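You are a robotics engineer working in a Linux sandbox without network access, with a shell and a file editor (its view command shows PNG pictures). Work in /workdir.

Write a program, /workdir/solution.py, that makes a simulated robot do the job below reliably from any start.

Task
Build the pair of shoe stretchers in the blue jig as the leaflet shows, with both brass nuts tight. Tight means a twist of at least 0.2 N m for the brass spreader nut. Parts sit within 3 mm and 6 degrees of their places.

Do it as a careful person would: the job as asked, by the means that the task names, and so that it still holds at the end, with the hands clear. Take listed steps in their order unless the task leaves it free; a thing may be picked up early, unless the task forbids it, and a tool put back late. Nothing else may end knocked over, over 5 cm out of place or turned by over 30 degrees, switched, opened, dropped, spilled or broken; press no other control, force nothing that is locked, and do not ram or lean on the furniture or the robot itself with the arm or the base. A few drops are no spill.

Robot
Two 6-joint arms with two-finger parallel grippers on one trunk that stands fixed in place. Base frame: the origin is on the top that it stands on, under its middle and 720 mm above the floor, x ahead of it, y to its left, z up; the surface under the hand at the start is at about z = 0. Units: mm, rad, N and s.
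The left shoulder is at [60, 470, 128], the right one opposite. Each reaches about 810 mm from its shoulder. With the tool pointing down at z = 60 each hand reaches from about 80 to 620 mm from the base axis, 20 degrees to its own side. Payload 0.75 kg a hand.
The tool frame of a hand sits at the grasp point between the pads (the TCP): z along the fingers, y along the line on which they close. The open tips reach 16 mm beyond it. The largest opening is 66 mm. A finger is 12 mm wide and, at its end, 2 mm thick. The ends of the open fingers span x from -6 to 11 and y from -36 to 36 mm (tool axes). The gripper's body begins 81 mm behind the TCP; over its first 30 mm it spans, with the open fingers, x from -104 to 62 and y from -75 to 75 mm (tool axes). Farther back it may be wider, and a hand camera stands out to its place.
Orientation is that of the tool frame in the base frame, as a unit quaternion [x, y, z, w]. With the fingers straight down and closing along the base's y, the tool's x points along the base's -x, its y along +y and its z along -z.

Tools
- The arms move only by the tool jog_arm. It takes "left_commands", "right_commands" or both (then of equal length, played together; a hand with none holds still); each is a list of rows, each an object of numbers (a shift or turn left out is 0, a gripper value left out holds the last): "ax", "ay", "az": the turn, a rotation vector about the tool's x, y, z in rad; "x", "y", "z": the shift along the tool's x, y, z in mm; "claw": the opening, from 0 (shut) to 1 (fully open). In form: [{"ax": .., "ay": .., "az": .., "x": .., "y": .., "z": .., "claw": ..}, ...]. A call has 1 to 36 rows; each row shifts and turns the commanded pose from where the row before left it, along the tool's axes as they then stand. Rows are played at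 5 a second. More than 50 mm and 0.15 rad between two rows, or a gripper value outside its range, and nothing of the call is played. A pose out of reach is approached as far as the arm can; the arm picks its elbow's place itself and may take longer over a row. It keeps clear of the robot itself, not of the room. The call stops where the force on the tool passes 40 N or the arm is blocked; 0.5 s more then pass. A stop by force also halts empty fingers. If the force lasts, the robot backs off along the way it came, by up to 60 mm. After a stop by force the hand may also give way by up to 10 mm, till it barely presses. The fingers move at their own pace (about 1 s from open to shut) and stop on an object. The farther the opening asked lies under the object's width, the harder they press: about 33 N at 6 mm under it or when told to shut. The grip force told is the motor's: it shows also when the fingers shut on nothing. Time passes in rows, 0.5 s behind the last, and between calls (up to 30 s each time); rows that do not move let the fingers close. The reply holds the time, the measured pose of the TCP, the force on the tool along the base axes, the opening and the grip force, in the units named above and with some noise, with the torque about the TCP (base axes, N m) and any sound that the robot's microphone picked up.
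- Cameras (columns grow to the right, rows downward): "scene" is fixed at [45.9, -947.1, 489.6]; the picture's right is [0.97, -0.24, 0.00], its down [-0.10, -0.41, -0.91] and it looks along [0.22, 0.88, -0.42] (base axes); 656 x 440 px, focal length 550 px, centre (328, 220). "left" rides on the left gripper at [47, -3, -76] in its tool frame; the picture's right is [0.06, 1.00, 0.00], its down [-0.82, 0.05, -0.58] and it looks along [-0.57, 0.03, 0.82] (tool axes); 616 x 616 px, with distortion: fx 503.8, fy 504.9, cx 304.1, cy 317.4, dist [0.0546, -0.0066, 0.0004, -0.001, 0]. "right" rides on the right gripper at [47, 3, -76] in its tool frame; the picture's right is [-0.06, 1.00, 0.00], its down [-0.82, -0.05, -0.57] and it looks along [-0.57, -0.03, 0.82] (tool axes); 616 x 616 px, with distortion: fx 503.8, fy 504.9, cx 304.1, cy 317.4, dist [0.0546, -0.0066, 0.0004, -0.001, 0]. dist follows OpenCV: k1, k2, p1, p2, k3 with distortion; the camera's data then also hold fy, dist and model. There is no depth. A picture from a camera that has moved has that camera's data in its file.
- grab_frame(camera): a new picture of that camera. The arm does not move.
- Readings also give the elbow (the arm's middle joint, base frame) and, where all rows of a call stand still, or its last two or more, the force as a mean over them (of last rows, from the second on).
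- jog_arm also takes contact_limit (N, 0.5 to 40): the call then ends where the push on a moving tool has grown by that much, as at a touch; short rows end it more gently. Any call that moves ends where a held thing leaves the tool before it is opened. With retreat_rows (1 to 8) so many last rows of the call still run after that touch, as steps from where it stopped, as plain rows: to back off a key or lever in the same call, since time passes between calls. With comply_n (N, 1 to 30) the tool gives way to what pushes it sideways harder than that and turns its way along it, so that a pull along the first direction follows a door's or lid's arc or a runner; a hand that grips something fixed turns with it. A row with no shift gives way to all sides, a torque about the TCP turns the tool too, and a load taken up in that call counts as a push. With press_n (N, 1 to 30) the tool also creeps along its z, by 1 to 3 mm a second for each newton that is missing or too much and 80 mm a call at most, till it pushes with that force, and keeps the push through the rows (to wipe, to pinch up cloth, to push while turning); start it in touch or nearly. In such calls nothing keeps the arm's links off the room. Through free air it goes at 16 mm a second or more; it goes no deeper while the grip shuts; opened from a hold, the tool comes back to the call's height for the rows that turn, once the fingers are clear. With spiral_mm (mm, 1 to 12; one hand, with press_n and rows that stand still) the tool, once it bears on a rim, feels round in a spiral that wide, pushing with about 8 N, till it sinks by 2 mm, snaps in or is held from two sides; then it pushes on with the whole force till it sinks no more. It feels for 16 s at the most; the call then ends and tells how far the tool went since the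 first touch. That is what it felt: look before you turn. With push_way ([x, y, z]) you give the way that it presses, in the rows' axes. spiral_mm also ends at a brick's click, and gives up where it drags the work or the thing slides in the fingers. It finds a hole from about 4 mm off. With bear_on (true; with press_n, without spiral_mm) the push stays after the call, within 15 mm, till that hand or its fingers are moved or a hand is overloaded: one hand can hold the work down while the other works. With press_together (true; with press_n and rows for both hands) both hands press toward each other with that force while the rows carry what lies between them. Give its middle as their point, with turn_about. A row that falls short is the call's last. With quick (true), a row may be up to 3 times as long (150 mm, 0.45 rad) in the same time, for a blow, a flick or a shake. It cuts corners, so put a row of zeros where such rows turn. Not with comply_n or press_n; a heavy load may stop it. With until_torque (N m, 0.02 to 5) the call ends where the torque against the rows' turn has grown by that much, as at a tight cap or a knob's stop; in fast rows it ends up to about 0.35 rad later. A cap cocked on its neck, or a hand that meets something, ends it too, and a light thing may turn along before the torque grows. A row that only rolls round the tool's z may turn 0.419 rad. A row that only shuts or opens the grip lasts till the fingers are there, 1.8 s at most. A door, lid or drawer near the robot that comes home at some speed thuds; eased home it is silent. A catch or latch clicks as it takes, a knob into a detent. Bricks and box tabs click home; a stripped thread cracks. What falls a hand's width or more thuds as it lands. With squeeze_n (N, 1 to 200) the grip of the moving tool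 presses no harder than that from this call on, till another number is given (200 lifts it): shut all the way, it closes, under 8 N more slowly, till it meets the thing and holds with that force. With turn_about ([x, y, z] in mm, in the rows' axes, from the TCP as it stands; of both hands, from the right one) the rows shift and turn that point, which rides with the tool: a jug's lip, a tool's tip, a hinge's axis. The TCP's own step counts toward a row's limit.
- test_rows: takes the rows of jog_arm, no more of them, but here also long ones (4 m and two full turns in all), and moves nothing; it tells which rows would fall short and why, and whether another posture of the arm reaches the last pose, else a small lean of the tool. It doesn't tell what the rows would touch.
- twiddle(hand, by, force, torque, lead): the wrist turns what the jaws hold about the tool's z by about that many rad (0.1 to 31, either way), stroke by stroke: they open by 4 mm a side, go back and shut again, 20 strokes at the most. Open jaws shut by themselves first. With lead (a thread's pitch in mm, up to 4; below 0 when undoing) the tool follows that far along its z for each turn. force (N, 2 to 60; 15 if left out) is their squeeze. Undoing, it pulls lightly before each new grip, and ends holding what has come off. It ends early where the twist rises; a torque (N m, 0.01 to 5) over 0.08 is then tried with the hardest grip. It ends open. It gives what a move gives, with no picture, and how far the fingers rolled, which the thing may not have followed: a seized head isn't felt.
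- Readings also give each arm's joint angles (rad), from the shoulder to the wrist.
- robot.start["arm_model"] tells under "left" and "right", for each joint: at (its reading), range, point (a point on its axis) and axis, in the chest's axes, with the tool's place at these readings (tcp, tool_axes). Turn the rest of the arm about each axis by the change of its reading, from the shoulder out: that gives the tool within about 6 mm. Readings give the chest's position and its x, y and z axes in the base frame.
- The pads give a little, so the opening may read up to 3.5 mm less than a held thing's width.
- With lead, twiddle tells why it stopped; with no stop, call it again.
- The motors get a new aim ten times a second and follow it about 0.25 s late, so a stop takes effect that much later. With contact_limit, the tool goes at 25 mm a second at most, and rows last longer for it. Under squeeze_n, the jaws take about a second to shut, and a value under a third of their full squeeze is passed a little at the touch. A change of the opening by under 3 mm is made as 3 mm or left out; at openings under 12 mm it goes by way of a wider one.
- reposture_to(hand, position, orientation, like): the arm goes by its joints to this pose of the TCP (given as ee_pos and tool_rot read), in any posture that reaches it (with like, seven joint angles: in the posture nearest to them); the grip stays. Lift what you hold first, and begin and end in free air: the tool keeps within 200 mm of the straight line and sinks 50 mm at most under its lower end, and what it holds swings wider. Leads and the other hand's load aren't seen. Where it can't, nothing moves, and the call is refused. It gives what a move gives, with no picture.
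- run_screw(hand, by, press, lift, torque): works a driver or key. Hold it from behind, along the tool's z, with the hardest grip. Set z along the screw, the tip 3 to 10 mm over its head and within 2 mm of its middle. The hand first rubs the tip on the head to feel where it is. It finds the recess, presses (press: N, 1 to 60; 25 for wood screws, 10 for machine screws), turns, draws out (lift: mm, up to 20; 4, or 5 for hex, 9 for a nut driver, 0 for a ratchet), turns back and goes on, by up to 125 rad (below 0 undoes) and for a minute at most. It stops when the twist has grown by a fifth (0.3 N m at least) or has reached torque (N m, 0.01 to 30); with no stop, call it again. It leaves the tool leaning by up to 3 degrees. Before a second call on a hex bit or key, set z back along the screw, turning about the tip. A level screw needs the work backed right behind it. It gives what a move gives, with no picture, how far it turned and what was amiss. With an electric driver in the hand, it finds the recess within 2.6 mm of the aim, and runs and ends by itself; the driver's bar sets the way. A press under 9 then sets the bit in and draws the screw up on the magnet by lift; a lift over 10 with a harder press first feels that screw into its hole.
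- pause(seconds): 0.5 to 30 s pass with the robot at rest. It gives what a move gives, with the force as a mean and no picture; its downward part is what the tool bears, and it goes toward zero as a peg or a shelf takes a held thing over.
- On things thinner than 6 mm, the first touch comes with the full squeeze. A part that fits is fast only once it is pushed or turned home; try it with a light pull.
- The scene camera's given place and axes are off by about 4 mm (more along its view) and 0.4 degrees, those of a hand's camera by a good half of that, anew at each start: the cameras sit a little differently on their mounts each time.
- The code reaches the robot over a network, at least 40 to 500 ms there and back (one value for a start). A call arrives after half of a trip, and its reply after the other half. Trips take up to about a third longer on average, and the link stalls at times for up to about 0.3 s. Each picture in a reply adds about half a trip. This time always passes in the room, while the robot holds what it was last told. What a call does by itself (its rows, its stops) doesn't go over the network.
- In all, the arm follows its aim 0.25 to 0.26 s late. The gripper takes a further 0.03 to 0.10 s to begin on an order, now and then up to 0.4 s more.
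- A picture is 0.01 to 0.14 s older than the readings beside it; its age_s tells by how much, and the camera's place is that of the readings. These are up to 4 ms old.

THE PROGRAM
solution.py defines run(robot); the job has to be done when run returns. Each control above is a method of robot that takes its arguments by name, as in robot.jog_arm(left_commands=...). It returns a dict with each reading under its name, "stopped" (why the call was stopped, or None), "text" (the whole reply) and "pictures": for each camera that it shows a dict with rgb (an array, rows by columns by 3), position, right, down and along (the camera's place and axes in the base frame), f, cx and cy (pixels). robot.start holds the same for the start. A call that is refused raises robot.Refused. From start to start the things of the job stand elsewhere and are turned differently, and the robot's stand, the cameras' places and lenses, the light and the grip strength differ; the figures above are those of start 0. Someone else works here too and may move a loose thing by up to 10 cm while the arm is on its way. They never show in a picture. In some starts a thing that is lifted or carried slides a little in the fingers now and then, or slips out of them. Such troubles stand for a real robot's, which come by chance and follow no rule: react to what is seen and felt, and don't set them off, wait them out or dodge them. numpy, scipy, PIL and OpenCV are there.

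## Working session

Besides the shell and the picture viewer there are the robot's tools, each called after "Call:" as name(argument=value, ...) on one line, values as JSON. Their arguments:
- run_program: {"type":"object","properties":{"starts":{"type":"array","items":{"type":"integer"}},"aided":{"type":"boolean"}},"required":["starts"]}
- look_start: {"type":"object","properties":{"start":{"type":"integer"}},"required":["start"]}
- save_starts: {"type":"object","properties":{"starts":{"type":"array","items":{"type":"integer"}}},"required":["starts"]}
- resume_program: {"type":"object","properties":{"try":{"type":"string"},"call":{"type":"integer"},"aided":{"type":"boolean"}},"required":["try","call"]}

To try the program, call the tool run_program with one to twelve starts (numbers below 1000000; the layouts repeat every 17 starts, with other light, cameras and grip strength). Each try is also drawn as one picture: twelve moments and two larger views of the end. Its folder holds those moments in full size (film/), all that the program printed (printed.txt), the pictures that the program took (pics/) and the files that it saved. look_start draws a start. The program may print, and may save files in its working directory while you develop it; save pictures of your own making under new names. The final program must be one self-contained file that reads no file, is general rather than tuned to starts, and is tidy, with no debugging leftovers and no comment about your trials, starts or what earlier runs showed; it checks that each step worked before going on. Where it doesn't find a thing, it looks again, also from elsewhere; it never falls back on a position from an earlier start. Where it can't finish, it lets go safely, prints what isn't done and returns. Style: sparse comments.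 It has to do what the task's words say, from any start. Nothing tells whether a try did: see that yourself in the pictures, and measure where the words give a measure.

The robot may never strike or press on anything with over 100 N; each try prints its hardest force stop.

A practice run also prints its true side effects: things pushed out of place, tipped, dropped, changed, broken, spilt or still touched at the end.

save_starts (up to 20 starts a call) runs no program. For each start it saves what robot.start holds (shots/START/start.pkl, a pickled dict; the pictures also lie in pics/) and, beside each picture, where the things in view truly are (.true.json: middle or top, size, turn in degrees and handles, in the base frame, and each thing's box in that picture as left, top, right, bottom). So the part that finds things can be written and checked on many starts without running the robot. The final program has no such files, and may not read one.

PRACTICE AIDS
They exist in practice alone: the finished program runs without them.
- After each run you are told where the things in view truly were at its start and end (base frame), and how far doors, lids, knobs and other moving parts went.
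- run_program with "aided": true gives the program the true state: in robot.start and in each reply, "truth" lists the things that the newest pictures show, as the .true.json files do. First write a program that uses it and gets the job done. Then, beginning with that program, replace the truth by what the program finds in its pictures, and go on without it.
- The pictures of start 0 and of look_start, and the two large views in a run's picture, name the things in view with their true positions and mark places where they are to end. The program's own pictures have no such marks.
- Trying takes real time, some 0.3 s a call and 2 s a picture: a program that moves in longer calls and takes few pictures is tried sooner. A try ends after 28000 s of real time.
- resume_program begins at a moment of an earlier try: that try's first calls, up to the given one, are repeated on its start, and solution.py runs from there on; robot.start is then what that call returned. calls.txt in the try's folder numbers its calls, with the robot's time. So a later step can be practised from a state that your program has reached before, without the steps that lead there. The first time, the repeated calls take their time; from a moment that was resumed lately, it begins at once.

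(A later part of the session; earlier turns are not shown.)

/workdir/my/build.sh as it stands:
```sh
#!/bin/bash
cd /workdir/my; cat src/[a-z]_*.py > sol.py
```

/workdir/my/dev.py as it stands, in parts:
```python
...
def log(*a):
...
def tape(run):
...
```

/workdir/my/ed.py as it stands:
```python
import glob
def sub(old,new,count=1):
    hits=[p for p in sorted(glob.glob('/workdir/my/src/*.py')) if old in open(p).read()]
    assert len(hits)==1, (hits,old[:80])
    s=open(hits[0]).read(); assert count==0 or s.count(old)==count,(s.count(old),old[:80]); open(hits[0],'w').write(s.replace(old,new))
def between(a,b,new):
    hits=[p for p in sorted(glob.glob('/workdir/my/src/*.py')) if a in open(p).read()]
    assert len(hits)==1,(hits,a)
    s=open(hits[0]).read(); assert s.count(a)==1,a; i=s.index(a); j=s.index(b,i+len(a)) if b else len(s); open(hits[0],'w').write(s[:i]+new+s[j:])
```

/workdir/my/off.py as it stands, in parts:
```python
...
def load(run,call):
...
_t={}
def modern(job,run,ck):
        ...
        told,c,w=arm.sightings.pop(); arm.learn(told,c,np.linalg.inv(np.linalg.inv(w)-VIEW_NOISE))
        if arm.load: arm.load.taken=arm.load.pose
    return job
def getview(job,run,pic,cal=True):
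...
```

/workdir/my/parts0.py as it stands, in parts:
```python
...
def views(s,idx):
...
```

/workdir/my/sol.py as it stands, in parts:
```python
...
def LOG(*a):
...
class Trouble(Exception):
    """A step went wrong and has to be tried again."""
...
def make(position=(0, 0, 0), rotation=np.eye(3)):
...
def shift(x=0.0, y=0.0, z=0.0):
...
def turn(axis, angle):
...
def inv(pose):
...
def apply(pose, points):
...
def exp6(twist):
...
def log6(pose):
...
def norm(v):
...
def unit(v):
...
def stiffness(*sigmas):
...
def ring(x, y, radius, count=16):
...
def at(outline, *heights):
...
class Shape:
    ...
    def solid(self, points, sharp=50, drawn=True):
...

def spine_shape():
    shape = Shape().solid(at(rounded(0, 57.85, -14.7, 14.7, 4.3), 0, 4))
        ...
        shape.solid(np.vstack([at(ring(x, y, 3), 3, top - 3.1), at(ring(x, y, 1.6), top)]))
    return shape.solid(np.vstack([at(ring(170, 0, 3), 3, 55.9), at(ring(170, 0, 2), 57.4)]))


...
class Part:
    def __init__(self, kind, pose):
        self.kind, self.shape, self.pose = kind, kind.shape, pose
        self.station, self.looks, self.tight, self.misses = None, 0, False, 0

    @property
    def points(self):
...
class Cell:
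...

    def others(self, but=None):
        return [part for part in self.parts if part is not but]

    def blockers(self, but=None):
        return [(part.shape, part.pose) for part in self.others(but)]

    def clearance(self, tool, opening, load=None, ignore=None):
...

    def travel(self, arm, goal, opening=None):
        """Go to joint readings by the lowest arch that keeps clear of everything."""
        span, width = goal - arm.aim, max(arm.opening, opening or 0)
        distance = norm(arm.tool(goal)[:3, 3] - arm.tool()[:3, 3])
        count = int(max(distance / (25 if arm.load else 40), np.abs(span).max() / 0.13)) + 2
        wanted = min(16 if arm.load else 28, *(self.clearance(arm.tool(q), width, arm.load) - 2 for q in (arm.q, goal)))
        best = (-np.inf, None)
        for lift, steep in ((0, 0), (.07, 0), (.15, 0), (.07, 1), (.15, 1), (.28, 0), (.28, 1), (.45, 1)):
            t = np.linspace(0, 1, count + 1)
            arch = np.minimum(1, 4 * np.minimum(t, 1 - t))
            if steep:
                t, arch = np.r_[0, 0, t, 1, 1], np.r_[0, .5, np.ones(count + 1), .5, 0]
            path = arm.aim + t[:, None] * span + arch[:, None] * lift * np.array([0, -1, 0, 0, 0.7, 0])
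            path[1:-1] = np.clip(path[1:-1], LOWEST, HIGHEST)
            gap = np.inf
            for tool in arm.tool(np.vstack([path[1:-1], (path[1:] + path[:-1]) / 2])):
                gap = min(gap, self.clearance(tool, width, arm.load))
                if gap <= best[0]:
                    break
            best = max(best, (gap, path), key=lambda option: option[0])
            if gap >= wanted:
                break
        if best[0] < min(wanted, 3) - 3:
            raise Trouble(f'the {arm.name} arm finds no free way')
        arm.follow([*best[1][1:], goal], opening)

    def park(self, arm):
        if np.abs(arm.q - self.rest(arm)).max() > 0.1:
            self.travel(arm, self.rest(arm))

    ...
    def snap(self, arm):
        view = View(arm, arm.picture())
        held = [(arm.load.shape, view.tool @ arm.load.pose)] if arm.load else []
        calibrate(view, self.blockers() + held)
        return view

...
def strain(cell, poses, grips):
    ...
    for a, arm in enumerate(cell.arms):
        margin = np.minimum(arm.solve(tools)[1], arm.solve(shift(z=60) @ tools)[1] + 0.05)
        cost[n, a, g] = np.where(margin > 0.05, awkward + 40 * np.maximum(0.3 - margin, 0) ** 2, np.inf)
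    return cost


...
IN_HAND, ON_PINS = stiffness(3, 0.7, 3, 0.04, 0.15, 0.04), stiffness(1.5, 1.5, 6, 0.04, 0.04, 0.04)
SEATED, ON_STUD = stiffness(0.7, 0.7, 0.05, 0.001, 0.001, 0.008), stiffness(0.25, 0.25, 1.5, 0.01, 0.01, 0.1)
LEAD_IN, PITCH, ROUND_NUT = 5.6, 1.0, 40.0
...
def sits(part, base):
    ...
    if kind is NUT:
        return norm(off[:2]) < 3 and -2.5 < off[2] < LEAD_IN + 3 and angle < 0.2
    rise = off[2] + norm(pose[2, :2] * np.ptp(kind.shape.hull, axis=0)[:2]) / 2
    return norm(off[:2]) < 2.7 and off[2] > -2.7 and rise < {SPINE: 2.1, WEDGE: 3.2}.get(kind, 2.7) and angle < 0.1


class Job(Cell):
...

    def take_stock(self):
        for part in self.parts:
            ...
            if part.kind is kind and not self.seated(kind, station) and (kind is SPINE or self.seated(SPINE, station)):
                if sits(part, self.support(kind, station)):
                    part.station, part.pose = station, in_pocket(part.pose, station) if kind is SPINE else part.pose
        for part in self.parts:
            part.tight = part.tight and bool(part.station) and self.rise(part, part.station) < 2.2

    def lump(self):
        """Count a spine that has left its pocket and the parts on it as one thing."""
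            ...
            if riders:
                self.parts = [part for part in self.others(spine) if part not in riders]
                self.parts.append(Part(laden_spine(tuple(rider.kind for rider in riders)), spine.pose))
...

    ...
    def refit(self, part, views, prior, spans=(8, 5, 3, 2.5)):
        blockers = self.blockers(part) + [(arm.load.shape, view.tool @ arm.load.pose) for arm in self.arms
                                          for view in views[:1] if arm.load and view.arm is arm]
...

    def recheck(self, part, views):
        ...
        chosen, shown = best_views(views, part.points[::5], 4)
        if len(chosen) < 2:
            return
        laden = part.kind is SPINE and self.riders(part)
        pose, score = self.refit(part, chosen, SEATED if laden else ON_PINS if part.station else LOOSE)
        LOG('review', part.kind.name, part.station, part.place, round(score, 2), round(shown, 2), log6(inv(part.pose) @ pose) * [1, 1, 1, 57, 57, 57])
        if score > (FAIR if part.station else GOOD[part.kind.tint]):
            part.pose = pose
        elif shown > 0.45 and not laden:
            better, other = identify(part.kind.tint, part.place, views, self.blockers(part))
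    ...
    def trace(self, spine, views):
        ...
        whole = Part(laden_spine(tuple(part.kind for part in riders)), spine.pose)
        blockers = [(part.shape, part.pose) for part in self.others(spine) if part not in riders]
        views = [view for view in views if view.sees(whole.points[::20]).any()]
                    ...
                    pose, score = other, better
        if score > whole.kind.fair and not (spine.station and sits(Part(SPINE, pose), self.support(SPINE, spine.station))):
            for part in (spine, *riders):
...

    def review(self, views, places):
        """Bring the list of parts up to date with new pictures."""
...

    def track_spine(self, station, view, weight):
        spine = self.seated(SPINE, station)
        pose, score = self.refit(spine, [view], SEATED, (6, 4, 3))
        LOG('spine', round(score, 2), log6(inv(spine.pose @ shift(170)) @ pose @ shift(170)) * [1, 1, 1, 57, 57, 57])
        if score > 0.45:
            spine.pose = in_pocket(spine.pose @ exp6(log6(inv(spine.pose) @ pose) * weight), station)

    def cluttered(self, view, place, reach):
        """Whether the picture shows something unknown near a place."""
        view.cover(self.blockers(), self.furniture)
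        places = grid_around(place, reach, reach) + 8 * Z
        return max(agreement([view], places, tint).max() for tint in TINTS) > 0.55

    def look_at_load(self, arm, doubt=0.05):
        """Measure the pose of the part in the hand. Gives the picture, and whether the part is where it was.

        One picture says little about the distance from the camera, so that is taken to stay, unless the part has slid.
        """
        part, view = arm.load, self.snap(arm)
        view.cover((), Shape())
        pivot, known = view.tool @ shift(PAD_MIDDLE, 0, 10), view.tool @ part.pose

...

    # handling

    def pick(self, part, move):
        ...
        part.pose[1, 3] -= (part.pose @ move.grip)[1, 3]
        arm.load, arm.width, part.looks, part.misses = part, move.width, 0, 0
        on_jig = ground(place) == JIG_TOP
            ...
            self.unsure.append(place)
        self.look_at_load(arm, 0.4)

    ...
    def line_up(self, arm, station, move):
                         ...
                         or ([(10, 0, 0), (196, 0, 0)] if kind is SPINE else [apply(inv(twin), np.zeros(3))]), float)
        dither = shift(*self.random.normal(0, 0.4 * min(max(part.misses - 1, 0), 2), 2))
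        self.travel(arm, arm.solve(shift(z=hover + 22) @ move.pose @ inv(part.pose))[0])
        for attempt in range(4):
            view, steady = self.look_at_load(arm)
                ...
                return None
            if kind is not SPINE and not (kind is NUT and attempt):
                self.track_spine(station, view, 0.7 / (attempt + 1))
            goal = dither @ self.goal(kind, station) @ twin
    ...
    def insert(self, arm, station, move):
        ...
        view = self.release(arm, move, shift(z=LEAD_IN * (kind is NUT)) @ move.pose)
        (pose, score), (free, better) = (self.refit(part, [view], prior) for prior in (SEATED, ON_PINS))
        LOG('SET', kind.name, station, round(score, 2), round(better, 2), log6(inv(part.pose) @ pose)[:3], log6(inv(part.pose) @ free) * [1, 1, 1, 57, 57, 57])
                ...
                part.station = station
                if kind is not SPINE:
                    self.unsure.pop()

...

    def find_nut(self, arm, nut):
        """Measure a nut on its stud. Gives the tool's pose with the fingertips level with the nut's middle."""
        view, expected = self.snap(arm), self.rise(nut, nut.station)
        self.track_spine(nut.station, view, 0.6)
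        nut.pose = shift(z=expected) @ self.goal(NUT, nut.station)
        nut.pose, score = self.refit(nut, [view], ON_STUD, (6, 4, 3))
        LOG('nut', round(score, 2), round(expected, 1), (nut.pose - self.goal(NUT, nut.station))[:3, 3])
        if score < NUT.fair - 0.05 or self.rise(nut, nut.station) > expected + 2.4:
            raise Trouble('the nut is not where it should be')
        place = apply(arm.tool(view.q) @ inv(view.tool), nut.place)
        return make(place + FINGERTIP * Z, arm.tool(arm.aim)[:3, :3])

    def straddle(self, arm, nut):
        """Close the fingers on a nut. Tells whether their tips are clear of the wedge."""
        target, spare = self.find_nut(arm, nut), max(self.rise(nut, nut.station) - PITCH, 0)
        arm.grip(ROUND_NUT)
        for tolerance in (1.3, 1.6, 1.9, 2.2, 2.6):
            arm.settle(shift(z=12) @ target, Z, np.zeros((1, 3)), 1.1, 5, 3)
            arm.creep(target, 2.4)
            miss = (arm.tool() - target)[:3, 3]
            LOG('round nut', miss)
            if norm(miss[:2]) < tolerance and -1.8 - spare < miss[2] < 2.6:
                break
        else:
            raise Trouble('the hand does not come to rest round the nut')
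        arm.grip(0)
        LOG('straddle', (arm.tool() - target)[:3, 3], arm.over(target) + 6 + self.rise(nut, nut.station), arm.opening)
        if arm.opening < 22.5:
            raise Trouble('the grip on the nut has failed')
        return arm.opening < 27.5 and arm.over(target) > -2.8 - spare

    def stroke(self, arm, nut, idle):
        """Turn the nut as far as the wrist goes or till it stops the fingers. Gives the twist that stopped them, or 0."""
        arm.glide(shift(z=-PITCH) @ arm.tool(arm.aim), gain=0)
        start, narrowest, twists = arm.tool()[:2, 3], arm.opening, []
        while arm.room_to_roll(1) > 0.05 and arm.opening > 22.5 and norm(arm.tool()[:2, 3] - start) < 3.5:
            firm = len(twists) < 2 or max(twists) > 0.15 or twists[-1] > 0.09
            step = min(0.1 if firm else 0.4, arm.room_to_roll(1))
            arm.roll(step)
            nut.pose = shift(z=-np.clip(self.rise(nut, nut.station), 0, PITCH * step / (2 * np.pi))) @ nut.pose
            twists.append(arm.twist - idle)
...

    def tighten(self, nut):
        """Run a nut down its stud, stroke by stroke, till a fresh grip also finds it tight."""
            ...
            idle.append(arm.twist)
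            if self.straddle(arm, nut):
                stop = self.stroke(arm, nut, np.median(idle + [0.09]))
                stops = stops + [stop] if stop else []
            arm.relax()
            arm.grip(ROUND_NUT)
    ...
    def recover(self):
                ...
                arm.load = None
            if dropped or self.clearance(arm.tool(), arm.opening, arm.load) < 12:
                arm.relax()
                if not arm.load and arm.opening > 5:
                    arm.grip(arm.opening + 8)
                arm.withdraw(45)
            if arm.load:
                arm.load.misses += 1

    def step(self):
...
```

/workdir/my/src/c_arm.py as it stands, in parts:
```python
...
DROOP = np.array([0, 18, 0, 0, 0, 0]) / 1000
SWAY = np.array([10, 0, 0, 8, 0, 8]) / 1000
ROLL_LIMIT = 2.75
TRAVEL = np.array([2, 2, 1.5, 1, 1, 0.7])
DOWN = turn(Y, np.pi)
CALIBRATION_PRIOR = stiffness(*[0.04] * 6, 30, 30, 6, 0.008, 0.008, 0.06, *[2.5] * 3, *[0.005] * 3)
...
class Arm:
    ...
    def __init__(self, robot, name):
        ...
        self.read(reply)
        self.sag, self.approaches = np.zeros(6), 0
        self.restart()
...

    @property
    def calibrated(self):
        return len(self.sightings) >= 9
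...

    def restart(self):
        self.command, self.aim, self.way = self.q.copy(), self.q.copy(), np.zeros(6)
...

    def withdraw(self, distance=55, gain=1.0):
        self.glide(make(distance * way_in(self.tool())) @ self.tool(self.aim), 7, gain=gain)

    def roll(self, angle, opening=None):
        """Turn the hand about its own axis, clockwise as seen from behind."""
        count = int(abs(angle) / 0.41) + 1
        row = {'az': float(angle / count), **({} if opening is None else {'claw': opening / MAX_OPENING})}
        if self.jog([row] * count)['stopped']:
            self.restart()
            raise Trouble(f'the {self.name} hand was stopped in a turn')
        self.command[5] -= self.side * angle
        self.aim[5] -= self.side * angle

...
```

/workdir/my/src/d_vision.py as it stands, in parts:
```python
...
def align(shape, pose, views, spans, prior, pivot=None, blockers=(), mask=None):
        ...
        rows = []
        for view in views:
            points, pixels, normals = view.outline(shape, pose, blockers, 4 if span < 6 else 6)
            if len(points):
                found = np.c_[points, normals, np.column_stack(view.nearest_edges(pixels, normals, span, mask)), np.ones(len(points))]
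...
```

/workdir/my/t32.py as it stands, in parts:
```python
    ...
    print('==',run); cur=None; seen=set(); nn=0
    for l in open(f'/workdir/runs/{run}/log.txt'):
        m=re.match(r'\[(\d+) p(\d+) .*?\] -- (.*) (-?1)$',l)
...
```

```bash
cd /workdir/my; cat > e7.py <<'E'
from ed import *
# ---- Cartesian offset instead of joint sag
sub("self.sag, self.approaches = np.zeros(6), 0","self.offset, self.approaches = np.zeros(6), 0")
sub("SWAY = np.array([10, 0, 0, 8, 0, 8]) / 1000\n","SWAY = np.array([10, 0, 0, 8, 0, 8]) / 1000\nARCH = np.array([0, -1, 0, 0, 0.7, 0])\nOFFSET_STEP = np.array([8, 8, 8, 0.03, 0.03, 0.03])\n")
between('''    def restart(self):''','''    @property
    def lag''','''    def wrist(self, q):
        return forward(q, self.side) @ shift(z=-HAND)

    def lead(self, q):
        """The pose to ask for, so that the motors aim at these angles."""
        wrist, offset = self.wrist(q), exp6(self.offset)
        return make(wrist[..., :3, 3] + offset[:3, 3], offset[:3, :3] @ wrist[..., :3, :3]) @ shift(z=HAND)

    def restart(self, command=None):
        self.command = (self.q if command is None else command).copy()
        self.aim, self.way, self.sent = self.q.copy(), np.zeros(6), self.lead(self.command)

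    def rows_to(self, command):
        for count in itertools.count(int(np.abs(command - self.command).max() / 0.2) + 1):
            poses = np.concatenate([[self.sent], self.lead(np.linspace(self.command, command, count + 1)[1:])])
            steps = log6(inv(poses[:-1]) @ poses[1:])
            if norm(steps[:, :3]).max() <= 45 and norm(steps[:, 3:]).max() <= 0.145:
                self.command, self.sent = command, poses[-1]
                return [dict(zip(('x', 'y', 'z', 'ax', 'ay', 'az'), map(float, step))) for step in steps]

    def follow(self, path, opening=None, gain=1.0, **options):
        """Go through joint readings, leading each joint by its droop and, the way it moves, by its friction's play.

        This share of what is missed at the end is added to later moves; with none, the hand may be touching.
        """
        run, rows, start = np.zeros(6), [], self.command
        for q in path:
            move = np.where(np.abs(q - self.aim) > 0.0008, q - self.aim, 0)
            self.way, run = np.where(move, np.sign(move), self.way), np.where(move * run < 0, 0, run) + move
            self.aim = self.aim + move
            rows += self.rows_to(self.aim + self.way * PLAY - DROOP * np.sin(self.aim[1] + 0.2))
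        if opening is not None:
            rows[0]['claw'] = float(np.clip(opening / MAX_OPENING, 0, 1))
        for first in range(0, len(rows), 36):
            reply = self.jog(rows[first:first + 36], **options)
            if reply['stopped'] and 'contact_limit' in options and not self.dropped:
                line = np.linspace(start, self.command, 100)
                LOG('touch')
                return self.restart(line[norm((self.tool(line) - self.tool())[:, :3, 3]).argmin()])
            if reply['stopped']:
                self.restart()
                raise Trouble(f'the {self.name} arm was stopped on its way')
            if self.dropped:
                self.restart(self.q if first + 36 < len(rows) else self.command)
                raise Trouble(f'the {self.load.kind.name} has slipped out')
        LOG('arrived', self.name, round(gain, 2), self.lag.round(1), *(v.round(4).tolist() for v in (self.q, self.command - self.q, run)), self.offset * [1, 1, 1, 1e3, 1e3, 1e3])
        if 'out of reach' not in reply['text']:
            self.correct(gain, np.clip(np.abs(run) / 0.008 + [0, 1, 1, 0, 1, 0], 0, 1))
        elif norm(self.lag) > 6 or f'row {len(rows) - first}:' in reply['text']:
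            LOG('short', [line for line in reply['text'].split('\\n') if 'out of reach' in line])
            self.restart()
            raise Trouble(f'the {self.name} arm does not reach that far')
        if gain and norm(self.lag) > 18:
            raise Trouble(f'the {self.name} arm is held up by something')

    def correct(self, gain, moved):
        """Learn from what the joints have missed, as far as they have moved at all."""
        wanted, reached = self.wrist(np.array([self.aim, self.aim + moved * (self.q - self.aim)]))
        miss = np.r_[(wanted - reached)[:3, 3], log6(wanted @ inv(reached))[3:]]
        self.offset = self.offset + np.clip(gain * miss, -OFFSET_STEP, OFFSET_STEP)
        self.approaches *= gain < 1

''')
between('''    def withdraw(self''','''    def roll(self''','''    def withdraw(self, distance=55, gain=1.0):
        target = make(distance * (Z if self.load else way_in(self.tool()))) @ self.tool(self.aim)
        if self.solve(target)[1] > -0.08:
            self.glide(target, 7, gain=gain)
        else:
            self.follow(self.aim + np.outer(np.arange(1, 9) * distance / 4400, ARCH), gain=gain)

''')
sub('''        self.command[5] -= self.side * angle
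''','''        self.sent = self.sent @ turn(Z, angle)
        self.command[5] -= self.side * angle
''')
# ---- travel
between('''    def travel(self, arm''','''    def park(self''','''    def travel(self, arm, goal, opening=None):
        """Go to joint readings by the lowest arch that keeps clear of everything."""
        span, width, ends = goal - arm.aim, max(arm.opening, opening or 0), arm.tool(np.array([arm.q, goal]))
        count = int(max(norm((ends[1] - ends[0])[:3, 3]) / (25 if arm.load else 40), np.abs(span).max() / 0.13)) + 2
        at_ends = np.array([self.clearance(tool, width, arm.load) - 2 for tool in ends])
        best = (-np.inf, None, None)
        for lift, steep in ((0, 0), (.07, 0), (.07, 1), (.15, 0), (.15, 1), (.28, 0), (.28, 1), (.45, 1)):
            t = np.linspace(0, 1, count + 1)
            arch = np.minimum(1, 4 * np.minimum(t, 1 - t))
            if steep:
                t, arch = np.r_[0, 0, t, 1, 1], np.r_[0, .5, np.ones(count + 1), .5, 0]
            path = arm.aim + np.outer(t, span) + np.outer(arch * lift, ARCH)
            path[1:-1] = np.clip(path[1:-1], LOWEST, HIGHEST)
            spare = least = np.inf
            for tool in arm.tool(np.vstack([path[1:-1], (path[1:] + path[:-1]) / 2])):
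                gap = self.clearance(tool, width, arm.load)
                wanted = min(26, *(at_ends + 0.35 * norm((tool - ends)[:, :3, 3])))
                spare, least = min(spare, gap - wanted, 4 * (gap - min(*at_ends, 12))), min(least, gap)
                if spare <= best[0]:
                    break
            best = max(best, (spare, least, path), key=lambda option: option[0])
            if spare >= 0:
                break
        if best[1] < min(*at_ends, 3) - 3:
            raise Trouble(f'the {arm.name} arm finds no free way')
        LOG('way', lift, steep, round(best[0], 1), round(best[1], 1), at_ends)
        arm.follow([*best[2][1:], goal], opening)

''')
sub('''    def others(self, but=None):
        return [part for part in self.parts if part is not but]

    def blockers(self, but=None):
        return [(part.shape, part.pose) for part in self.others(but)]
''','''    def others(self, *but):
        return [part for part in self.parts if part not in but]

    def blockers(self, *but, view=None):
        """Shapes and poses of the parts, with the one that the hand holds in a picture."""
        held = [(view.arm.load.shape, view.tool @ view.arm.load.pose)] if view and view.arm.load else []
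        return [(part.shape, part.pose) for part in self.others(*but)] + held
''')
sub('''        held = [(arm.load.shape, view.tool @ arm.load.pose)] if arm.load else []
        calibrate(view, self.blockers() + held)
''','''        calibrate(view, self.blockers(view=view))
''')
# ---- planner: stretched arm
sub('''        margin = np.minimum(arm.solve(tools)[1], arm.solve(shift(z=60) @ tools)[1] + 0.05)
        cost[n, a, g] = np.where(margin > 0.05, awkward + 40 * np.maximum(0.3 - margin, 0) ** 2, np.inf)
''','''        q, margin = arm.solve(tools)
        margin = np.minimum(margin, arm.solve(shift(z=60) @ tools)[1] + 0.05)
        stretched = 40 * np.maximum(0.3 - margin, 0) ** 2 + 12 * np.maximum(1 - q[:, 2], 0) ** 2
        cost[n, a, g] = np.where(margin > 0.05, awkward + stretched, np.inf)
''')
# ---- shapes
sub('''def spine_shape():''','''STUD = Shape().solid(np.vstack([at(ring(170, 0, 3), 3, 55.9), at(ring(170, 0, 2), 57.4)]))


def spine_shape():''')
sub("    return shape.solid(np.vstack([at(ring(170, 0, 3), 3, 55.9), at(ring(170, 0, 2), 57.4)]))","    return shape.solid(STUD.hull)")
sub("        self.station, self.looks, self.tight, self.misses = None, 0, False, 0\n",
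    "        self.station, self.looks, self.tight, self.misses = None, 0, False, 0\n        self.taken, self.stud_offset = pose, np.zeros(3)\n")
# ---- job
sub("stiffness(0.25, 0.25, 1.5, 0.01, 0.01, 0.1)","stiffness(1.5, 1.5, 0.01, 0.005, 0.005, 0.001)")
sub("norm(off[:2]) < 3 and -2.5 < off[2]","norm(off[:2]) < 4.5 and -2.5 < off[2]")
sub("    return norm(off[:2]) < 2.7 and off[2] > -2.7 and rise < {SPINE: 2.1, WEDGE: 3.2}.get(kind, 2.7) and angle < 0.1",
    "    aside, above = {SPINE: (2.7, 2.1), WEDGE: (5, 3.2)}.get(kind, (5, 2.7))\n    return norm(off[:2]) < aside and off[2] > -2.7 and rise < above and angle < 0.1")
between('''    def take_stock(self):''','''    def lump(self)''','''    def accept(self, part, station):
        """Count a part as seated if it is. Tells whether it is."""
        if not sits(part, self.support(part.kind, station)):
            return False
        lift = np.clip(self.rise(part, station), 0, LEAD_IN * (part.kind is NUT))
        part.pose = in_pocket(part.pose, station) if part.kind is SPINE else shift(z=lift) @ self.goal(part.kind, station)
        part.station = station
        return True

    def take_stock(self):
        for part in self.parts:
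            part.station = None
        for (kind, station), part in itertools.product(STEPS, self.parts):
            if part.kind is kind and not self.seated(kind, station) and (kind is SPINE or self.seated(SPINE, station)):
                self.accept(part, station)
        for part in self.parts:
            part.tight = part.tight and bool(part.station) and self.rise(part, part.station) < 2.2

''')
sub("self.parts = [part for part in self.others(spine) if part not in riders]","self.parts = self.others(spine, *riders)")
between('''        blockers = self.blockers(part) + [(arm.load.shape''','''        for view in views:
            view.cover(blockers, self.furniture)
        return refine''','''        blockers = self.blockers(part, view=views[0])
''')
sub('''        if len(chosen) < 2:
            return
        laden = part.kind is SPINE and self.riders(part)
        pose, score = self.refit(part, chosen, SEATED if laden else ON_PINS if part.station else LOOSE)
''','''        if len(chosen) < 2 or part.kind is SPINE and self.riders(part):
            return
        pose, score = self.refit(part, chosen, ON_PINS if part.station else LOOSE)
''')
sub("elif shown > 0.45 and not laden:","elif shown > 0.45:")
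sub("blockers = [(part.shape, part.pose) for part in self.others(spine) if part not in riders]","blockers = self.blockers(spine, *riders)")
between('''        if score > whole.kind.fair and not (spine.station''','''    def review(self''','''        if score > whole.kind.fair:
            station = spine.station and sits(Part(SPINE, pose), self.support(SPINE, spine.station)) and spine.station
            pose = in_pocket(pose, station) if station else pose
            for part in (spine, *riders):
                part.pose, part.station = pose @ inv(whole.pose) @ part.pose, station or None

''')
between('''    def track_spine(self''','''    def cluttered(self''','''    def track_spine(self, station, view, weight):
        """Follow a spine within the play of its pocket, by all that is on it and, where it shows, by its stud."""
        spine, *riders = filter(None, (self.seated(kind, station) for kind in KINDS[:-1]))
        blockers = self.blockers(spine, *riders, view=view)
        view.cover(blockers, self.furniture)
        pose, score = refine(laden_spine(tuple(part.kind for part in riders)), spine.pose, [view], blockers, SEATED, (6, 4, 3))
        if score < 0.45:
            return LOG('spine lost', round(score, 2))
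        if len(riders) > 2 and not self.seated(NUT, station):
            top, blockers = apply(pose, STUD.hull.max(0) - (3, 3, 0)), blockers + [(part.shape, pose @ part.kind.seat) for part in riders]
            stud, share, information = align(STUD, pose, [view], (5, 3, 2.5), ON_STUD, make(top), blockers)
            if share > 0.6 and np.linalg.eigvalsh(information[:2, :2])[0] > 15:
                spine.stud_offset = (apply(stud @ inv(pose), top) - top).clip(-0.7, 0.7)
        pose = make(spine.stud_offset) @ pose
        LOG('spine', round(score, 2), log6(inv(spine.pose @ shift(170)) @ pose @ shift(170)) * [1, 1, 1, 57, 57, 57], spine.stud_offset)
        motion = in_pocket(spine.pose @ exp6(log6(inv(spine.pose) @ pose) * weight), station) @ inv(spine.pose)
        for part in self.parts:
            if part.station == station:
                part.pose = motion @ part.pose

''')
between('''    def look_at_load(self''','''    # handling''','''    def look_at_load(self, arm, fresh=False):
        """Measure the pose of the part in the hand. Gives the picture, and whether the part is where it was.

        One picture says little about the distance from the camera, so that is taken to stay, unless the part has slid.
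        """
        part, view = arm.load, self.snap(arm)
        view.cover((), Shape())
        pivot, known = view.tool @ shift(PAD_MIDDLE, 0, 10), view.tool @ part.taken

        def fit(motion, fixed, sigma):
            prior = IN_HAND + np.pad(np.outer(fixed, fixed), (0, 3)) / sigma ** 2
            return refine(part.kind, pivot @ motion @ inv(pivot) @ known, [view], (), prior, (14, 9, 6, 4, 3), pivot)

        def change(a, b):
            moved = log6(inv(pivot) @ b @ inv(a) @ pivot)
            return norm(moved[[0, 2]]) / 1.5, abs(moved[4]) / 0.06

        pose, score = fit(np.eye(4), unit(apply(inv(pivot), view.pose[:3, 3])), 0.4 if fresh else 0.05)
        if score < part.kind.fair or max(change(known, pose)) > 1:
            down, score = unit(-view.tool[2, :3] * [1, 0, 1]), score - 0.04 * (change(known, pose)[0] > 1)
            for angle, slide in itertools.product((0, -0.25, 0.25, -0.55, 0.55, -0.9, 0.9), (0, 5, -5, 10)):
                other, better = fit(make(slide * down) @ turn(Y, angle), np.cross(Y, down), 0.6)
                if better > score + 0.02:
                    pose, score = other, better
                    LOG('slid', angle, slide, round(score, 2))
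                if score > part.kind.fair:
                    break
        LOG('load', round(score, 2), log6(inv(pivot) @ pose @ inv(known) @ pivot) * [1, 1, 1, 57, 57, 57], arm.opening)
        if score < POOR:
            part.misses = 5
            return view, False
        steady, part.pose = max(change(view.tool @ part.pose, pose)) < 1.3, inv(view.tool) @ pose
        if fresh or max(change(known, pose)) > 1:
            part.taken = part.pose
        return view, steady

''')
sub("arm.load, arm.width, part.looks, part.misses = part, move.width, 0, 0","arm.load, arm.width, part.taken, part.looks, part.misses = part, move.width, part.pose, 0, 0")
sub("self.look_at_load(arm, 0.4)","self.look_at_load(arm, fresh=True)")
sub('''        dither = shift(*self.random.normal(0, 0.4 * min(max(part.misses - 1, 0), 2), 2))
        self.travel(arm, arm.solve(shift(z=hover + 22) @ move.pose @ inv(part.pose))[0])
''','''        dither = shift(*0.55 * np.clip(part.misses - 1, 0, 2) * np.cos(2.4 * part.misses + np.array([0, np.pi / 2])))
        self.travel(arm, arm.solve(shift(z=hover + 22) @ move.pose @ inv(part.pose))[0] + 0.04 * ARCH)
''')
sub('''            if kind is not SPINE and not (kind is NUT and attempt):
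                self.track_spine(station, view, 0.7 / (attempt + 1))''','''            if kind is not SPINE:
                self.track_spine(station, view, 0.5 if attempt else 0.9)''')
sub('''        (pose, score), (free, better) = ''','''        (pose, score), (free, better) = ''')
sub('''            if sits(part, self.support(kind, station)):
                part.station = station
                if kind is not SPINE:
                    self.unsure.pop()
''','''            if self.accept(part, station) and kind is not SPINE:
                self.track_spine(station, view, 0.7)
                self.unsure.pop()
''')
between('''    def find_nut(self''','''    def tighten(self''','''    def find_nut(self, arm, nut):
        """Where the arm reads the middle of a nut on its stud. Its height is known from the turns made."""
        view = self.snap(arm)
        self.track_spine(nut.station, view, 0.8)
        pose, score = self.refit(nut, [view], ON_STUD)
        LOG('nut', round(score, 2), round(self.rise(nut, nut.station), 1), (pose - nut.pose)[:3, 3])
        if score < NUT.fair - 0.07 or norm((pose - nut.pose)[:3, 3]) > 2.5:
            raise Trouble('the nut is not where it should be')
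        return apply(arm.tool(view.q) @ inv(view.tool), (nut.place + apply(pose, nut.shape.middle)) / 2)

    def straddle(self, arm, nut, aside):
        """Close the fingers on a nut, this far along the tool's x. Tells whether their tips are clear of the wedge."""
        target = make(self.find_nut(arm, nut) + (FINGERTIP - 1) * Z, arm.tool(arm.aim)[:3, :3]) @ shift(-aside)
        deepest = -1.6 - max(self.rise(nut, nut.station) - PITCH, 0)
        arm.grip(ROUND_NUT)
        for tolerance in (1.3, 1.6, 1.9, 2.2, 2.6):
            arm.settle(shift(z=12) @ target, Z, np.zeros((1, 3)), 1.1, 5, 3)
            arm.creep(target, 2.6)
            miss = (arm.tool() - target)[:3, 3]
            LOG('round nut', miss)
            if norm(miss[:2]) < tolerance and deepest < miss[2] < 2.8:
                break
        else:
            raise Trouble('the hand does not come to rest round the nut')
        arm.grip(0)
        LOG('straddle', (arm.tool() - target)[:3, 3], arm.over(target) + 5 + self.rise(nut, nut.station), arm.opening)
        if arm.opening < 22.5:
            raise Trouble('the grip on the nut has failed')
        return arm.opening < 27.5 and arm.over(target) > deepest - 1

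    def stroke(self, arm, nut, idle, reach):
        """Turn the nut by an angle, or till it stops the fingers or they begin to slip. Gives the angle and the twist."""
        arm.glide(shift(z=-np.clip(self.rise(nut, nut.station), 0, PITCH)) @ arm.tool(arm.aim), gain=0)
        start, narrowest, twists, turned = arm.tool()[:2, 3], arm.opening, [], 0
        while turned < reach - 0.05:
            firm = len(twists) < 2 or max(twists) > 0.15 or twists[-1] > 0.09
            step = min(0.1 if firm else 0.2 if self.rise(nut, nut.station) < 0.15 else 0.4, reach - turned)
            arm.roll(step)
            nut.pose = shift(z=-np.clip(self.rise(nut, nut.station), 0, PITCH * step / (2 * np.pi))) @ nut.pose
            twists.append(arm.twist - idle)
            turned, narrowest, wander = turned + step, min(narrowest, arm.opening), norm(arm.tool()[:2, 3] - start)
            slipping = max(twists) > 0.17 and (twists[-1] < max(twists) - 0.07 or arm.opening > narrowest + 0.45)
            LOG('twist', round(step, 2), round(twists[-1], 2), 0, arm.opening, (arm.tool()[:2, 3] - start).round(1))
            if twists[-1] > TIGHT or sum(twist > 0.17 for twist in twists) > 5 or slipping or wander > 3 or arm.opening < 22.5:
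                break
        return turned, max(twists)

''')
sub('''            if self.straddle(arm, nut):
                stop = self.stroke(arm, nut, np.median(idle + [0.09]))
                stops = stops + [stop] if stop else []
''','''            if self.straddle(arm, nut, PAD_MIDDLE if stops else 0):
                turned, twist = self.stroke(arm, nut, np.median(idle + [0.09]), 1.1 if stops else arm.room_to_roll(1))
                stops = (stops if turned < 1 else []) + [twist] * bool(twist > SNUG)
''')
sub('''            if dropped or self.clearance(arm.tool(), arm.opening, arm.load) < 12:
                arm.relax()
                if not arm.load and arm.opening > 5:
                    arm.grip(arm.opening + 8)
                arm.withdraw(45)
            if arm.load:
                arm.load.misses += 1
''','''            elif arm.load and arm.tool()[2, 3] < 150:
                self.unsure.append(np.r_[arm.tool()[:2, 3], JIG_TOP])
            if dropped or norm(arm.lag) > 12 or self.clearance(arm.tool(), arm.opening, arm.load) < (29 if arm.load else 12):
                arm.relax()
                if not arm.load and arm.opening > 5:
                    arm.grip(arm.opening + 8)
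                arm.withdraw(45)
            if arm.load:
                arm.load.misses += 1
                self.look_at_load(arm)
''')
E
python3 e7.py && ./build.sh && grep -n "sag" src/*; grep -h "review nut" ../runs/019_start*/log.txt ../runs/020_start{3,10}/log.txt | grep -v None | cut -c1-140 | tail -30
```

```text
[889 p207 t1547] review nut 1 [51.84 55.72 73.69] 0.78 0.72 [-0.34  0.2   0.11  0.02  0.4   0.08]
[942 p221 t1690] review nut 1 [51.54 55.91 73.81] 0.77 0.32 [ 0.16 -0.46  0.36 -0.29 -0.17  0.05]
[624 p139 t1096] review nut 1 [51.3  54.24 73.3 ] 0.91 0.47 [1.23 0.57 0.44 0.71 0.37 0.31]
[706 p156 t1244] review nut -1 [ 51.52 -55.14  78.89] 0.89 0.89 [ 0.33 -0.35  1.17 -0.18  0.25 -0.08]
[830 p159 t1393] review nut 1 [52.57 54.73 73.74] 0.8 0.43 [ 0.08 -0.22 -0.29 -0.52 -0.24  0.13]
[830 p159 t1393] review nut -1 [ 51.38 -55.28  73.3 ] 0.9 0.53 [-0.17 -0.49  0.18 -0.13  0.07 -0.01]
[837 p162 t1407] review nut 1 [52.62 54.58 73.45] 0.87 0.51 [ 0.06 -0.07  0.09 -0.15 -0.19 -0.09]
[844 p165 t1427] review nut -1 [ 51.22 -55.75  73.48] 0.87 0.34 [ 0.07 -0.02  0.04 -0.01  0.01  0.03]
[561 p132 t958] review nut 1 [52.08 54.92 73.29] 0.89 0.51 [-0.27  0.47  0.21 -0.84 -0.32  0.01]
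[722 p144 t1170] review nut 1 [51.78 55.47 73.5 ] 0.8 0.32 [-0.05 -0.13  0.28  0.4   0.29 -0.05]
[722 p144 t1170] review nut -1 [ 52.36 -54.74  73.29] 0.86 0.47 [-0.99 -0.66  0.47  0.26  0.12  0.06]
[729 p147 t1184] review nut 1 [51.75 55.31 73.78] 0.84 0.36 [ 0.03  0.39 -0.11  0.68  0.45 -0.11]
[736 p150 t1197] review nut 1 [51.83 55.63 73.67] 0.9 0.4 [-0.08 -0.24  0.18 -0.2  -0.54 -0.33]
[736 p150 t1197] review nut -1 [ 51.39 -55.43  73.76] 0.91 0.38 [ 0.63 -0.11 -0.52 -0.18 -0.13 -0.03]
[633 p157 t1240] review nut 1 [51.89 55.8  73.31] 0.87 0.53 [ 0.74 -0.18  0.2   0.24  0.37 -0.29]
[782 p165 t1456] review nut 1 [52.67 55.59 73.51] 0.75 0.34 [ 0.15 -0.02  0.03 -0.49  0.03 -0.05]
[782 p165 t1456] review nut -1 [ 52.49 -54.94  73.3 ] 0.89 0.53 [-1.04 -0.54  0.09  0.38 -0.01  0.13]
[789 p168 t1478] review nut 1 [52.82 55.62 73.53] 0.83 0.36 [-0.06 -0.05  0.17 -0.3  -0.18 -0.38]
[796 p171 t1495] review nut -1 [ 51.45 -55.52  73.38] 0.94 0.38 [-0.38  0.09  0.35 -0.07  0.35  0.15]
[743 p144 t1211] review nut 1 [52.9  54.76 76.15] 0.86 0.87 [-0.14  1.01 -2.55 -0.06 -0.26  0.09]
[1002 p160 t1524] review nut 1 [52.73 55.77 73.61] 0.86 0.38 [-0.03  0.04 -0.09  0.12  0.34 -0.19]
[1002 p160 t1524] review nut -1 [ 52.64 -55.55  74.59] 0.86 0.7 [ 0.11 -0.16 -0.68  0.27 -0.03  0.01]
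[1009 p163 t1545] review nut 1 [52.73 55.81 73.52] 0.88 0.45 [ 0.06 -0.07 -0.12 -0.29 -0.22  0.22]
[1016 p166 t1561] review nut -1 [ 52.74 -55.74  73.91] 0.92 0.36 [ 0.19  0.14 -0.67 -0.17 -0.01 -0.08]
[735 p158 t1435] review nut 1 [52.97 54.37 76.16] 0.78 0.87 [-0.4   1.15 -2.17  0.38  0.15 -0.25]
[816 p197 t1605] review nut 1 [52.58 55.48 73.99] 0.77 0.64 [ 0.02 -0.25 -0.23 -0.28 -0.4  -0.06]
[1084 p217 t2005] review nut -1 [ 51.93 -55.25  75.29] 0.86 0.72 [-0.52 -0.68 -1.44 -0.02  0.48 -0.04]
[1091 p220 t2027] review nut 1 [52.56 55.25 73.76] 0.78 0.49 [-0.25  0.21  0.22  0.29  0.36 -0.13]
[1091 p220 t2027] review nut -1 [ 51.46 -55.93  73.85] 0.87 0.36 [-0.15  0.25 -0.23  0.16  0.22  0.36]
[1098 p223 t2050] review nut -1 [ 51.33 -55.69  73.62] 0.82 0.43 [ 0.14  0.08 -0.16  0.57 -0.42  0.01]
```

```bash
cd /workdir/my; ls t*.py | tr '\n' ' '; cat t18.py | head -60; ls -t | head -20; cat /workdir/solution.py
```

```text
t1.py t10.py t11.py t12.py t13.py t14.py t15.py t16.py t17.py t18.py t19.py t2.py t20.py t21.py t22.py t23.py t24.py t25.py t26.py t27.py t28.py t29.py t3.py t30.py t31.py t32.py t4.py t5.py t6.py t7.py t8.py t9.py truth.py from off import *
import dev
sol.LOG=lambda *a: print(*a)
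job=upgrade(load('018_start10',1011)); job.furnish()
t=time.time()
kind,st=job.undone()[0]; print(kind.name,st, [ (p.kind.name) for p in job.obstacles(kind,st)])
loose=[p for p in job.parts if p.kind is kind and not p.station]
part,move=job.choose(loose,job.goal(kind,st)@kind.twins,st); print(time.time()-t, move.cost,move.width,move.before,move.final)
part,move=job.choose(loose,None,st); print(time.time()-t, move.cost,move.width,move.before,move.final,move.pose[:3,3])
views=[getview(job,'018_start10',p) for p in range(407,434)]
t=time.time()
job.find_leaflet(views); job.review(views,grid_around(np.array([-20, 0]), 280, 520)); print(time.time()-t,len(job.parts))
job.parts=[]
job.review(views,grid_around(np.array([-20, 0]), 280, 520)); print(time.time()-t,len(job.parts))
for p in job.parts: print(p.kind.name,p.station,p.place)
sol.py
e7.py
o.png
t32.py
off.py
e6.py
t31.py
t30.py
t29.py
t28.py
t27.py
t26.py
t25.py
t24.py
__pycache__
src_020
t23.py
e5.py
t22.py
import sys; sys.path.insert(0,'/workdir/my'); import devrun
def run(robot): devrun.run(robot,t=2300,trouble=10)
```

```bash
cd /workdir/my; python3 - <<'E'
s=open('off.py').read()
s=s.replace("""        if arm.load: arm.load.taken=arm.load.pose
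    return job""","""        arm.offset=np.zeros(6); arm.sent=forward(arm.command,arm.side)
    for p in job.parts+[a.load for a in job.arms if a.load]: p.taken=p.pose; p.stud_offset=np.zeros(3)
    return job
class Stub:
    'ideal arms; pictures come from a list'
    class Refused(Exception): pass
    def __init__(s,job,run,pics=()):
        s.job,s.run,s.pics=job,run,list(pics); s.pose={a.name:forward(a.q,a.side) for a in job.arms}; s.open={a.name:a.opening for a in job.arms}; s.rows=0
        for a in job.arms: a.robot=s; a.restart()
    def reply(s):
        r=dict(stopped=None,text='')
        for a in s.job.arms:
            P=s.pose[a.name]; r.update({a.name+'_ee_pos':P[:3,3]+a.shoulder,a.name+'_joint angles':np.insert(inverse(P,a.side),2,0),a.name+'_gripper_width':s.open[a.name],a.name+'_moment':np.zeros(3)})
        return r
    def pause(s,**k): return s.reply()
    def jog_arm(s,**k):
        for n in ('left','right'):
            for row in k.get(n+'_commands',()):
                t=np.array([row.get(x,0) for x in('x','y','z','ax','ay','az')],float); assert norm(t[:3])<=50 and (norm(t[3:])<=.15 or not t[:5].any()),t
                s.pose[n]=s.pose[n]@exp6(t); s.rows+=1
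                if 'claw' in row: s.open[n]=max(row['claw']*66,24.4)
        return s.reply()
    def grab_frame(s,camera):
        pic=s.pics.pop(0); t=_t.get(s.run) or tape(f'/workdir/runs/{s.run}'); _t[s.run]=t
        for n,k,d in t:
            if not d.get('pictures'): last=d
            elif d['pictures'].get(camera,{}).get('rgb')==pic:
                s.job.arms[camera=='right'].read(last)
                return dict(pictures={camera:{**d['pictures'][camera],'rgb':cv2.imread(f'/workdir/runs/{s.run}/tp/{pic}.png')[:,:,::-1].copy()}})
""")
open('off.py','w').write(s)
E
cat > t33.py <<'E'
from off import *
def P(*a):
    if a[0] not in('arrived','settle','twist'): print(*a)
sol.LOG=P
run='020_start13'
import re
def ck(run,name,st): return [int(m[1]) for l in open(f'/workdir/runs/{run}/log.txt') for m in [re.match(rf'\[(\d+) .*?\] -- {name} {st}$',l)] if m]
print(ck(run,'nut',1),ck(run,'wedge',1))
for call,pics,step in ((ck(run,'wedge',1)[1],[113,114,114,114,115],(WEDGE,1)),(ck(run,'nut',1)[1],[150,151,152,153,154],(NUT,1))):
    job=load(run,call); Stub(job,run,pics); t=time.time()
    try: job.advance(*step)
    except (Trouble,IndexError) as e: print('EXC',repr(e))
    print(time.time()-t)
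job=load(run,ck(run,'nut',1)[2]); Stub(job,run,[155,159,160]); job.take_stock()
try: job.advance(NUT,1)
except (Trouble,IndexError) as e: print('EXC',repr(e))
Stub(job,run,[]); job.recover()
job=load('020_start3',1003); views=[getview(job,'020_start3',p) for p in range(161,167)]
t=time.time(); job.review(views,grid_around(np.array([-20,0]),100,100)); print(time.time()-t,job.undone())
E
python3 t33.py 2>&1 | cut -c1-170 | tail -90
```

```text
[474, 483, 497, 509] [340, 349]
plan wedge 2.0 3 [(0, 0, 0), (2, 0, 0)]
way 0.07 1 4.0 30.0 [24.47 28.  ]
load 0.91 [-0.07 -0.68 -0.    0.1  -0.05  0.2 ] 29.6
spine 0.78 [-0.44  0.25  0.04 -0.03 -0.03  0.31] [0. 0. 0.]
miss [-1.54 -0.73 26.04] slack [ 0.06 -0.02  0.03]
load 0.9 [-0.04 -0.65 -0.    0.37 -0.03  0.29] 29.6
spine 0.79 [-0.    0.35  0.06 -0.01 -0.04  0.08] [0. 0. 0.]
miss [-0.9  -0.4  -2.87] slack [0.11 0.03 0.14]
load 0.89 [-0.03 -0.64  0.    0.36 -0.03  0.29] 29.6
spine 0.79 [ 0.01  0.17  0.06 -0.01 -0.04  0.03] [0. 0. 0.]
miss [-0.89 -0.48 -2.87] slack [0.1  0.03 0.13]
load 0.89 [-0.03 -0.62  0.    0.38 -0.02  0.29] 29.6
spine 0.79 [ 0.01  0.06  0.06 -0.01 -0.04  0.02] [0. 0. 0.]
miss [-0.89 -0.53 -2.86] slack [0.1  0.04 0.12]
down [ 0.04  0.22 31.7 ]
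home [-0.01  0.4  -0.46]
EXC Trouble('the left arm is held up by something')
1.6480622291564941
plan nut 0.0 2 [(0, 0, 0), (1, 0, 0)]
way 0 0 4.0 30.0 [27.99 28.  ]
load 0.7 [-0.13 -0.64 -0.05 -0.26 -0.69 -0.03] 24.9
spine 0.79 [-0.17  0.13 -0.   -0.02  0.    0.11] [-0.33 -0.43 -0.  ]
miss [-2.19  1.45 28.07] slack [0.12 0.08 0.03]
load 0.74 [-0.21 -0.59 -0.08 -1.11 -2.4   0.16] 24.9
spine 0.83 [-0.08  0.05  0.   -0.04  0.    0.06] [-0.33 -0.43 -0.  ]
miss [ 0.56  0.86 -2.23] slack [0.18 0.06 0.07]
load 0.7 [-0.14 -0.63 -0.05 -0.33 -1.25  0.2 ] 24.9
spine 0.82 [-0.02  0.05  0.   -0.03  0.    0.03] [-0.33 -0.43 -0.  ]
miss [ 1.53 -0.45  0.4 ] slack [ 0.1   0.   -0.08]
load 0.73 [-0.24 -0.57 -0.1  -0.96 -2.64  0.09] 24.9
spine 0.82 [ 0.03  0.    0.01 -0.03 -0.    0.01] [-0.33 -0.43 -0.  ]
miss [ 0.55  0.66 -2.42] slack [ 0.16  0.12 -0.31]
down [-0.45 -1.13 16.97]
BLOCKED
0.6956436634063721
way 0 0 4.0 30.0 [28. 28.]
spine 0.82 [ 0.21  1.13  0.   -0.01  0.    0.2 ] [0. 0. 0.]
nut 0.75 5.6 [-0.38  0.16 -0.  ]
round nut [0.19 0.12 2.06]
straddle [0.19 0.12 2.06] 12.656606536591767 24.4
spine 0.81 [-0.    0.27  0.   -0.   -0.   -0.01] [0. 0. 0.]
nut 0.74 4.7 [-0.38  0.3   0.  ]
round nut [0.11 0.13 2.32]
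straddle [0.11 0.13 2.32] 12.04519066521216 24.4
spine 0.82 [ 0.07  0.02  0.   -0.    0.    0.03] [0. 0. 0.]
nut 0.76 3.8 [-0.5   0.38  0.  ]
round nut [0.08 0.11 2.25]
straddle [0.08 0.11 2.25] 11.09939410991906 24.4
EXC IndexError('pop from empty list')
trace 1 5 0.78 0.95 [-0.07  0.9  -0.73 -0.04 -0.    0.51]
trace -1 5 0.79 0.96 [ 0.58 -0.12 -0.5   0.3   0.06 -0.39]
review left toe half 1 [75.4  84.01 41.9 ] 0.92 0.52 [ 0.09 -1.58  0.4  -0.77  0.03 -0.3 ]
review left toe half -1 [ 75.69 -29.55  42.13] 0.92 0.53 [-0.5   0.04  0.11  0.47  0.22 -0.17]
review right toe half 1 [75.8  31.35 41.79] 0.92 0.6 [-0.09 -0.82  0.18  0.35  0.11 -0.56]
review right toe half -1 [ 75.98 -81.61  42.02] 0.92 0.3 [-0.79  0.14  0.19 -0.05  0.18 -0.5 ]
review heel block 1 [-94.35  55.71  46.92] 0.95 0.76 [-0.48  0.4  -0.75  0.11  0.28 -0.3 ]
review heel block -1 [-94.76 -55.4   46.91] 0.96 0.7 [-0.06  0.35 -0.47  0.05  0.31 -0.41]
review nut 1 [52.66 57.27 73.61] 0.88 0.47 [ 0.02 -1.47 -0.06 -0.23  0.14 -0.07]
review nut -1 [ 52.85 -54.99  78.9 ] 0.5 0.79 [ 0.01 -0.55 -0.61 -0.27 -0.22 -0.13]
instead 0.9 ('nut', array([ 52.86, -55.63,  73.35]))
2.8619935512542725 [(<sol.Kind object at 0x7f2e05ea97f0>, -1)]
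```

```bash
cd /workdir/my; cp -r src src_021; cat > /workdir/solution.py <<'E'
import sys; sys.path.insert(0,'/workdir/my'); import devrun
def run(robot): devrun.run(robot,t=2700,trouble=12)
E
```

```text
(no output)
```

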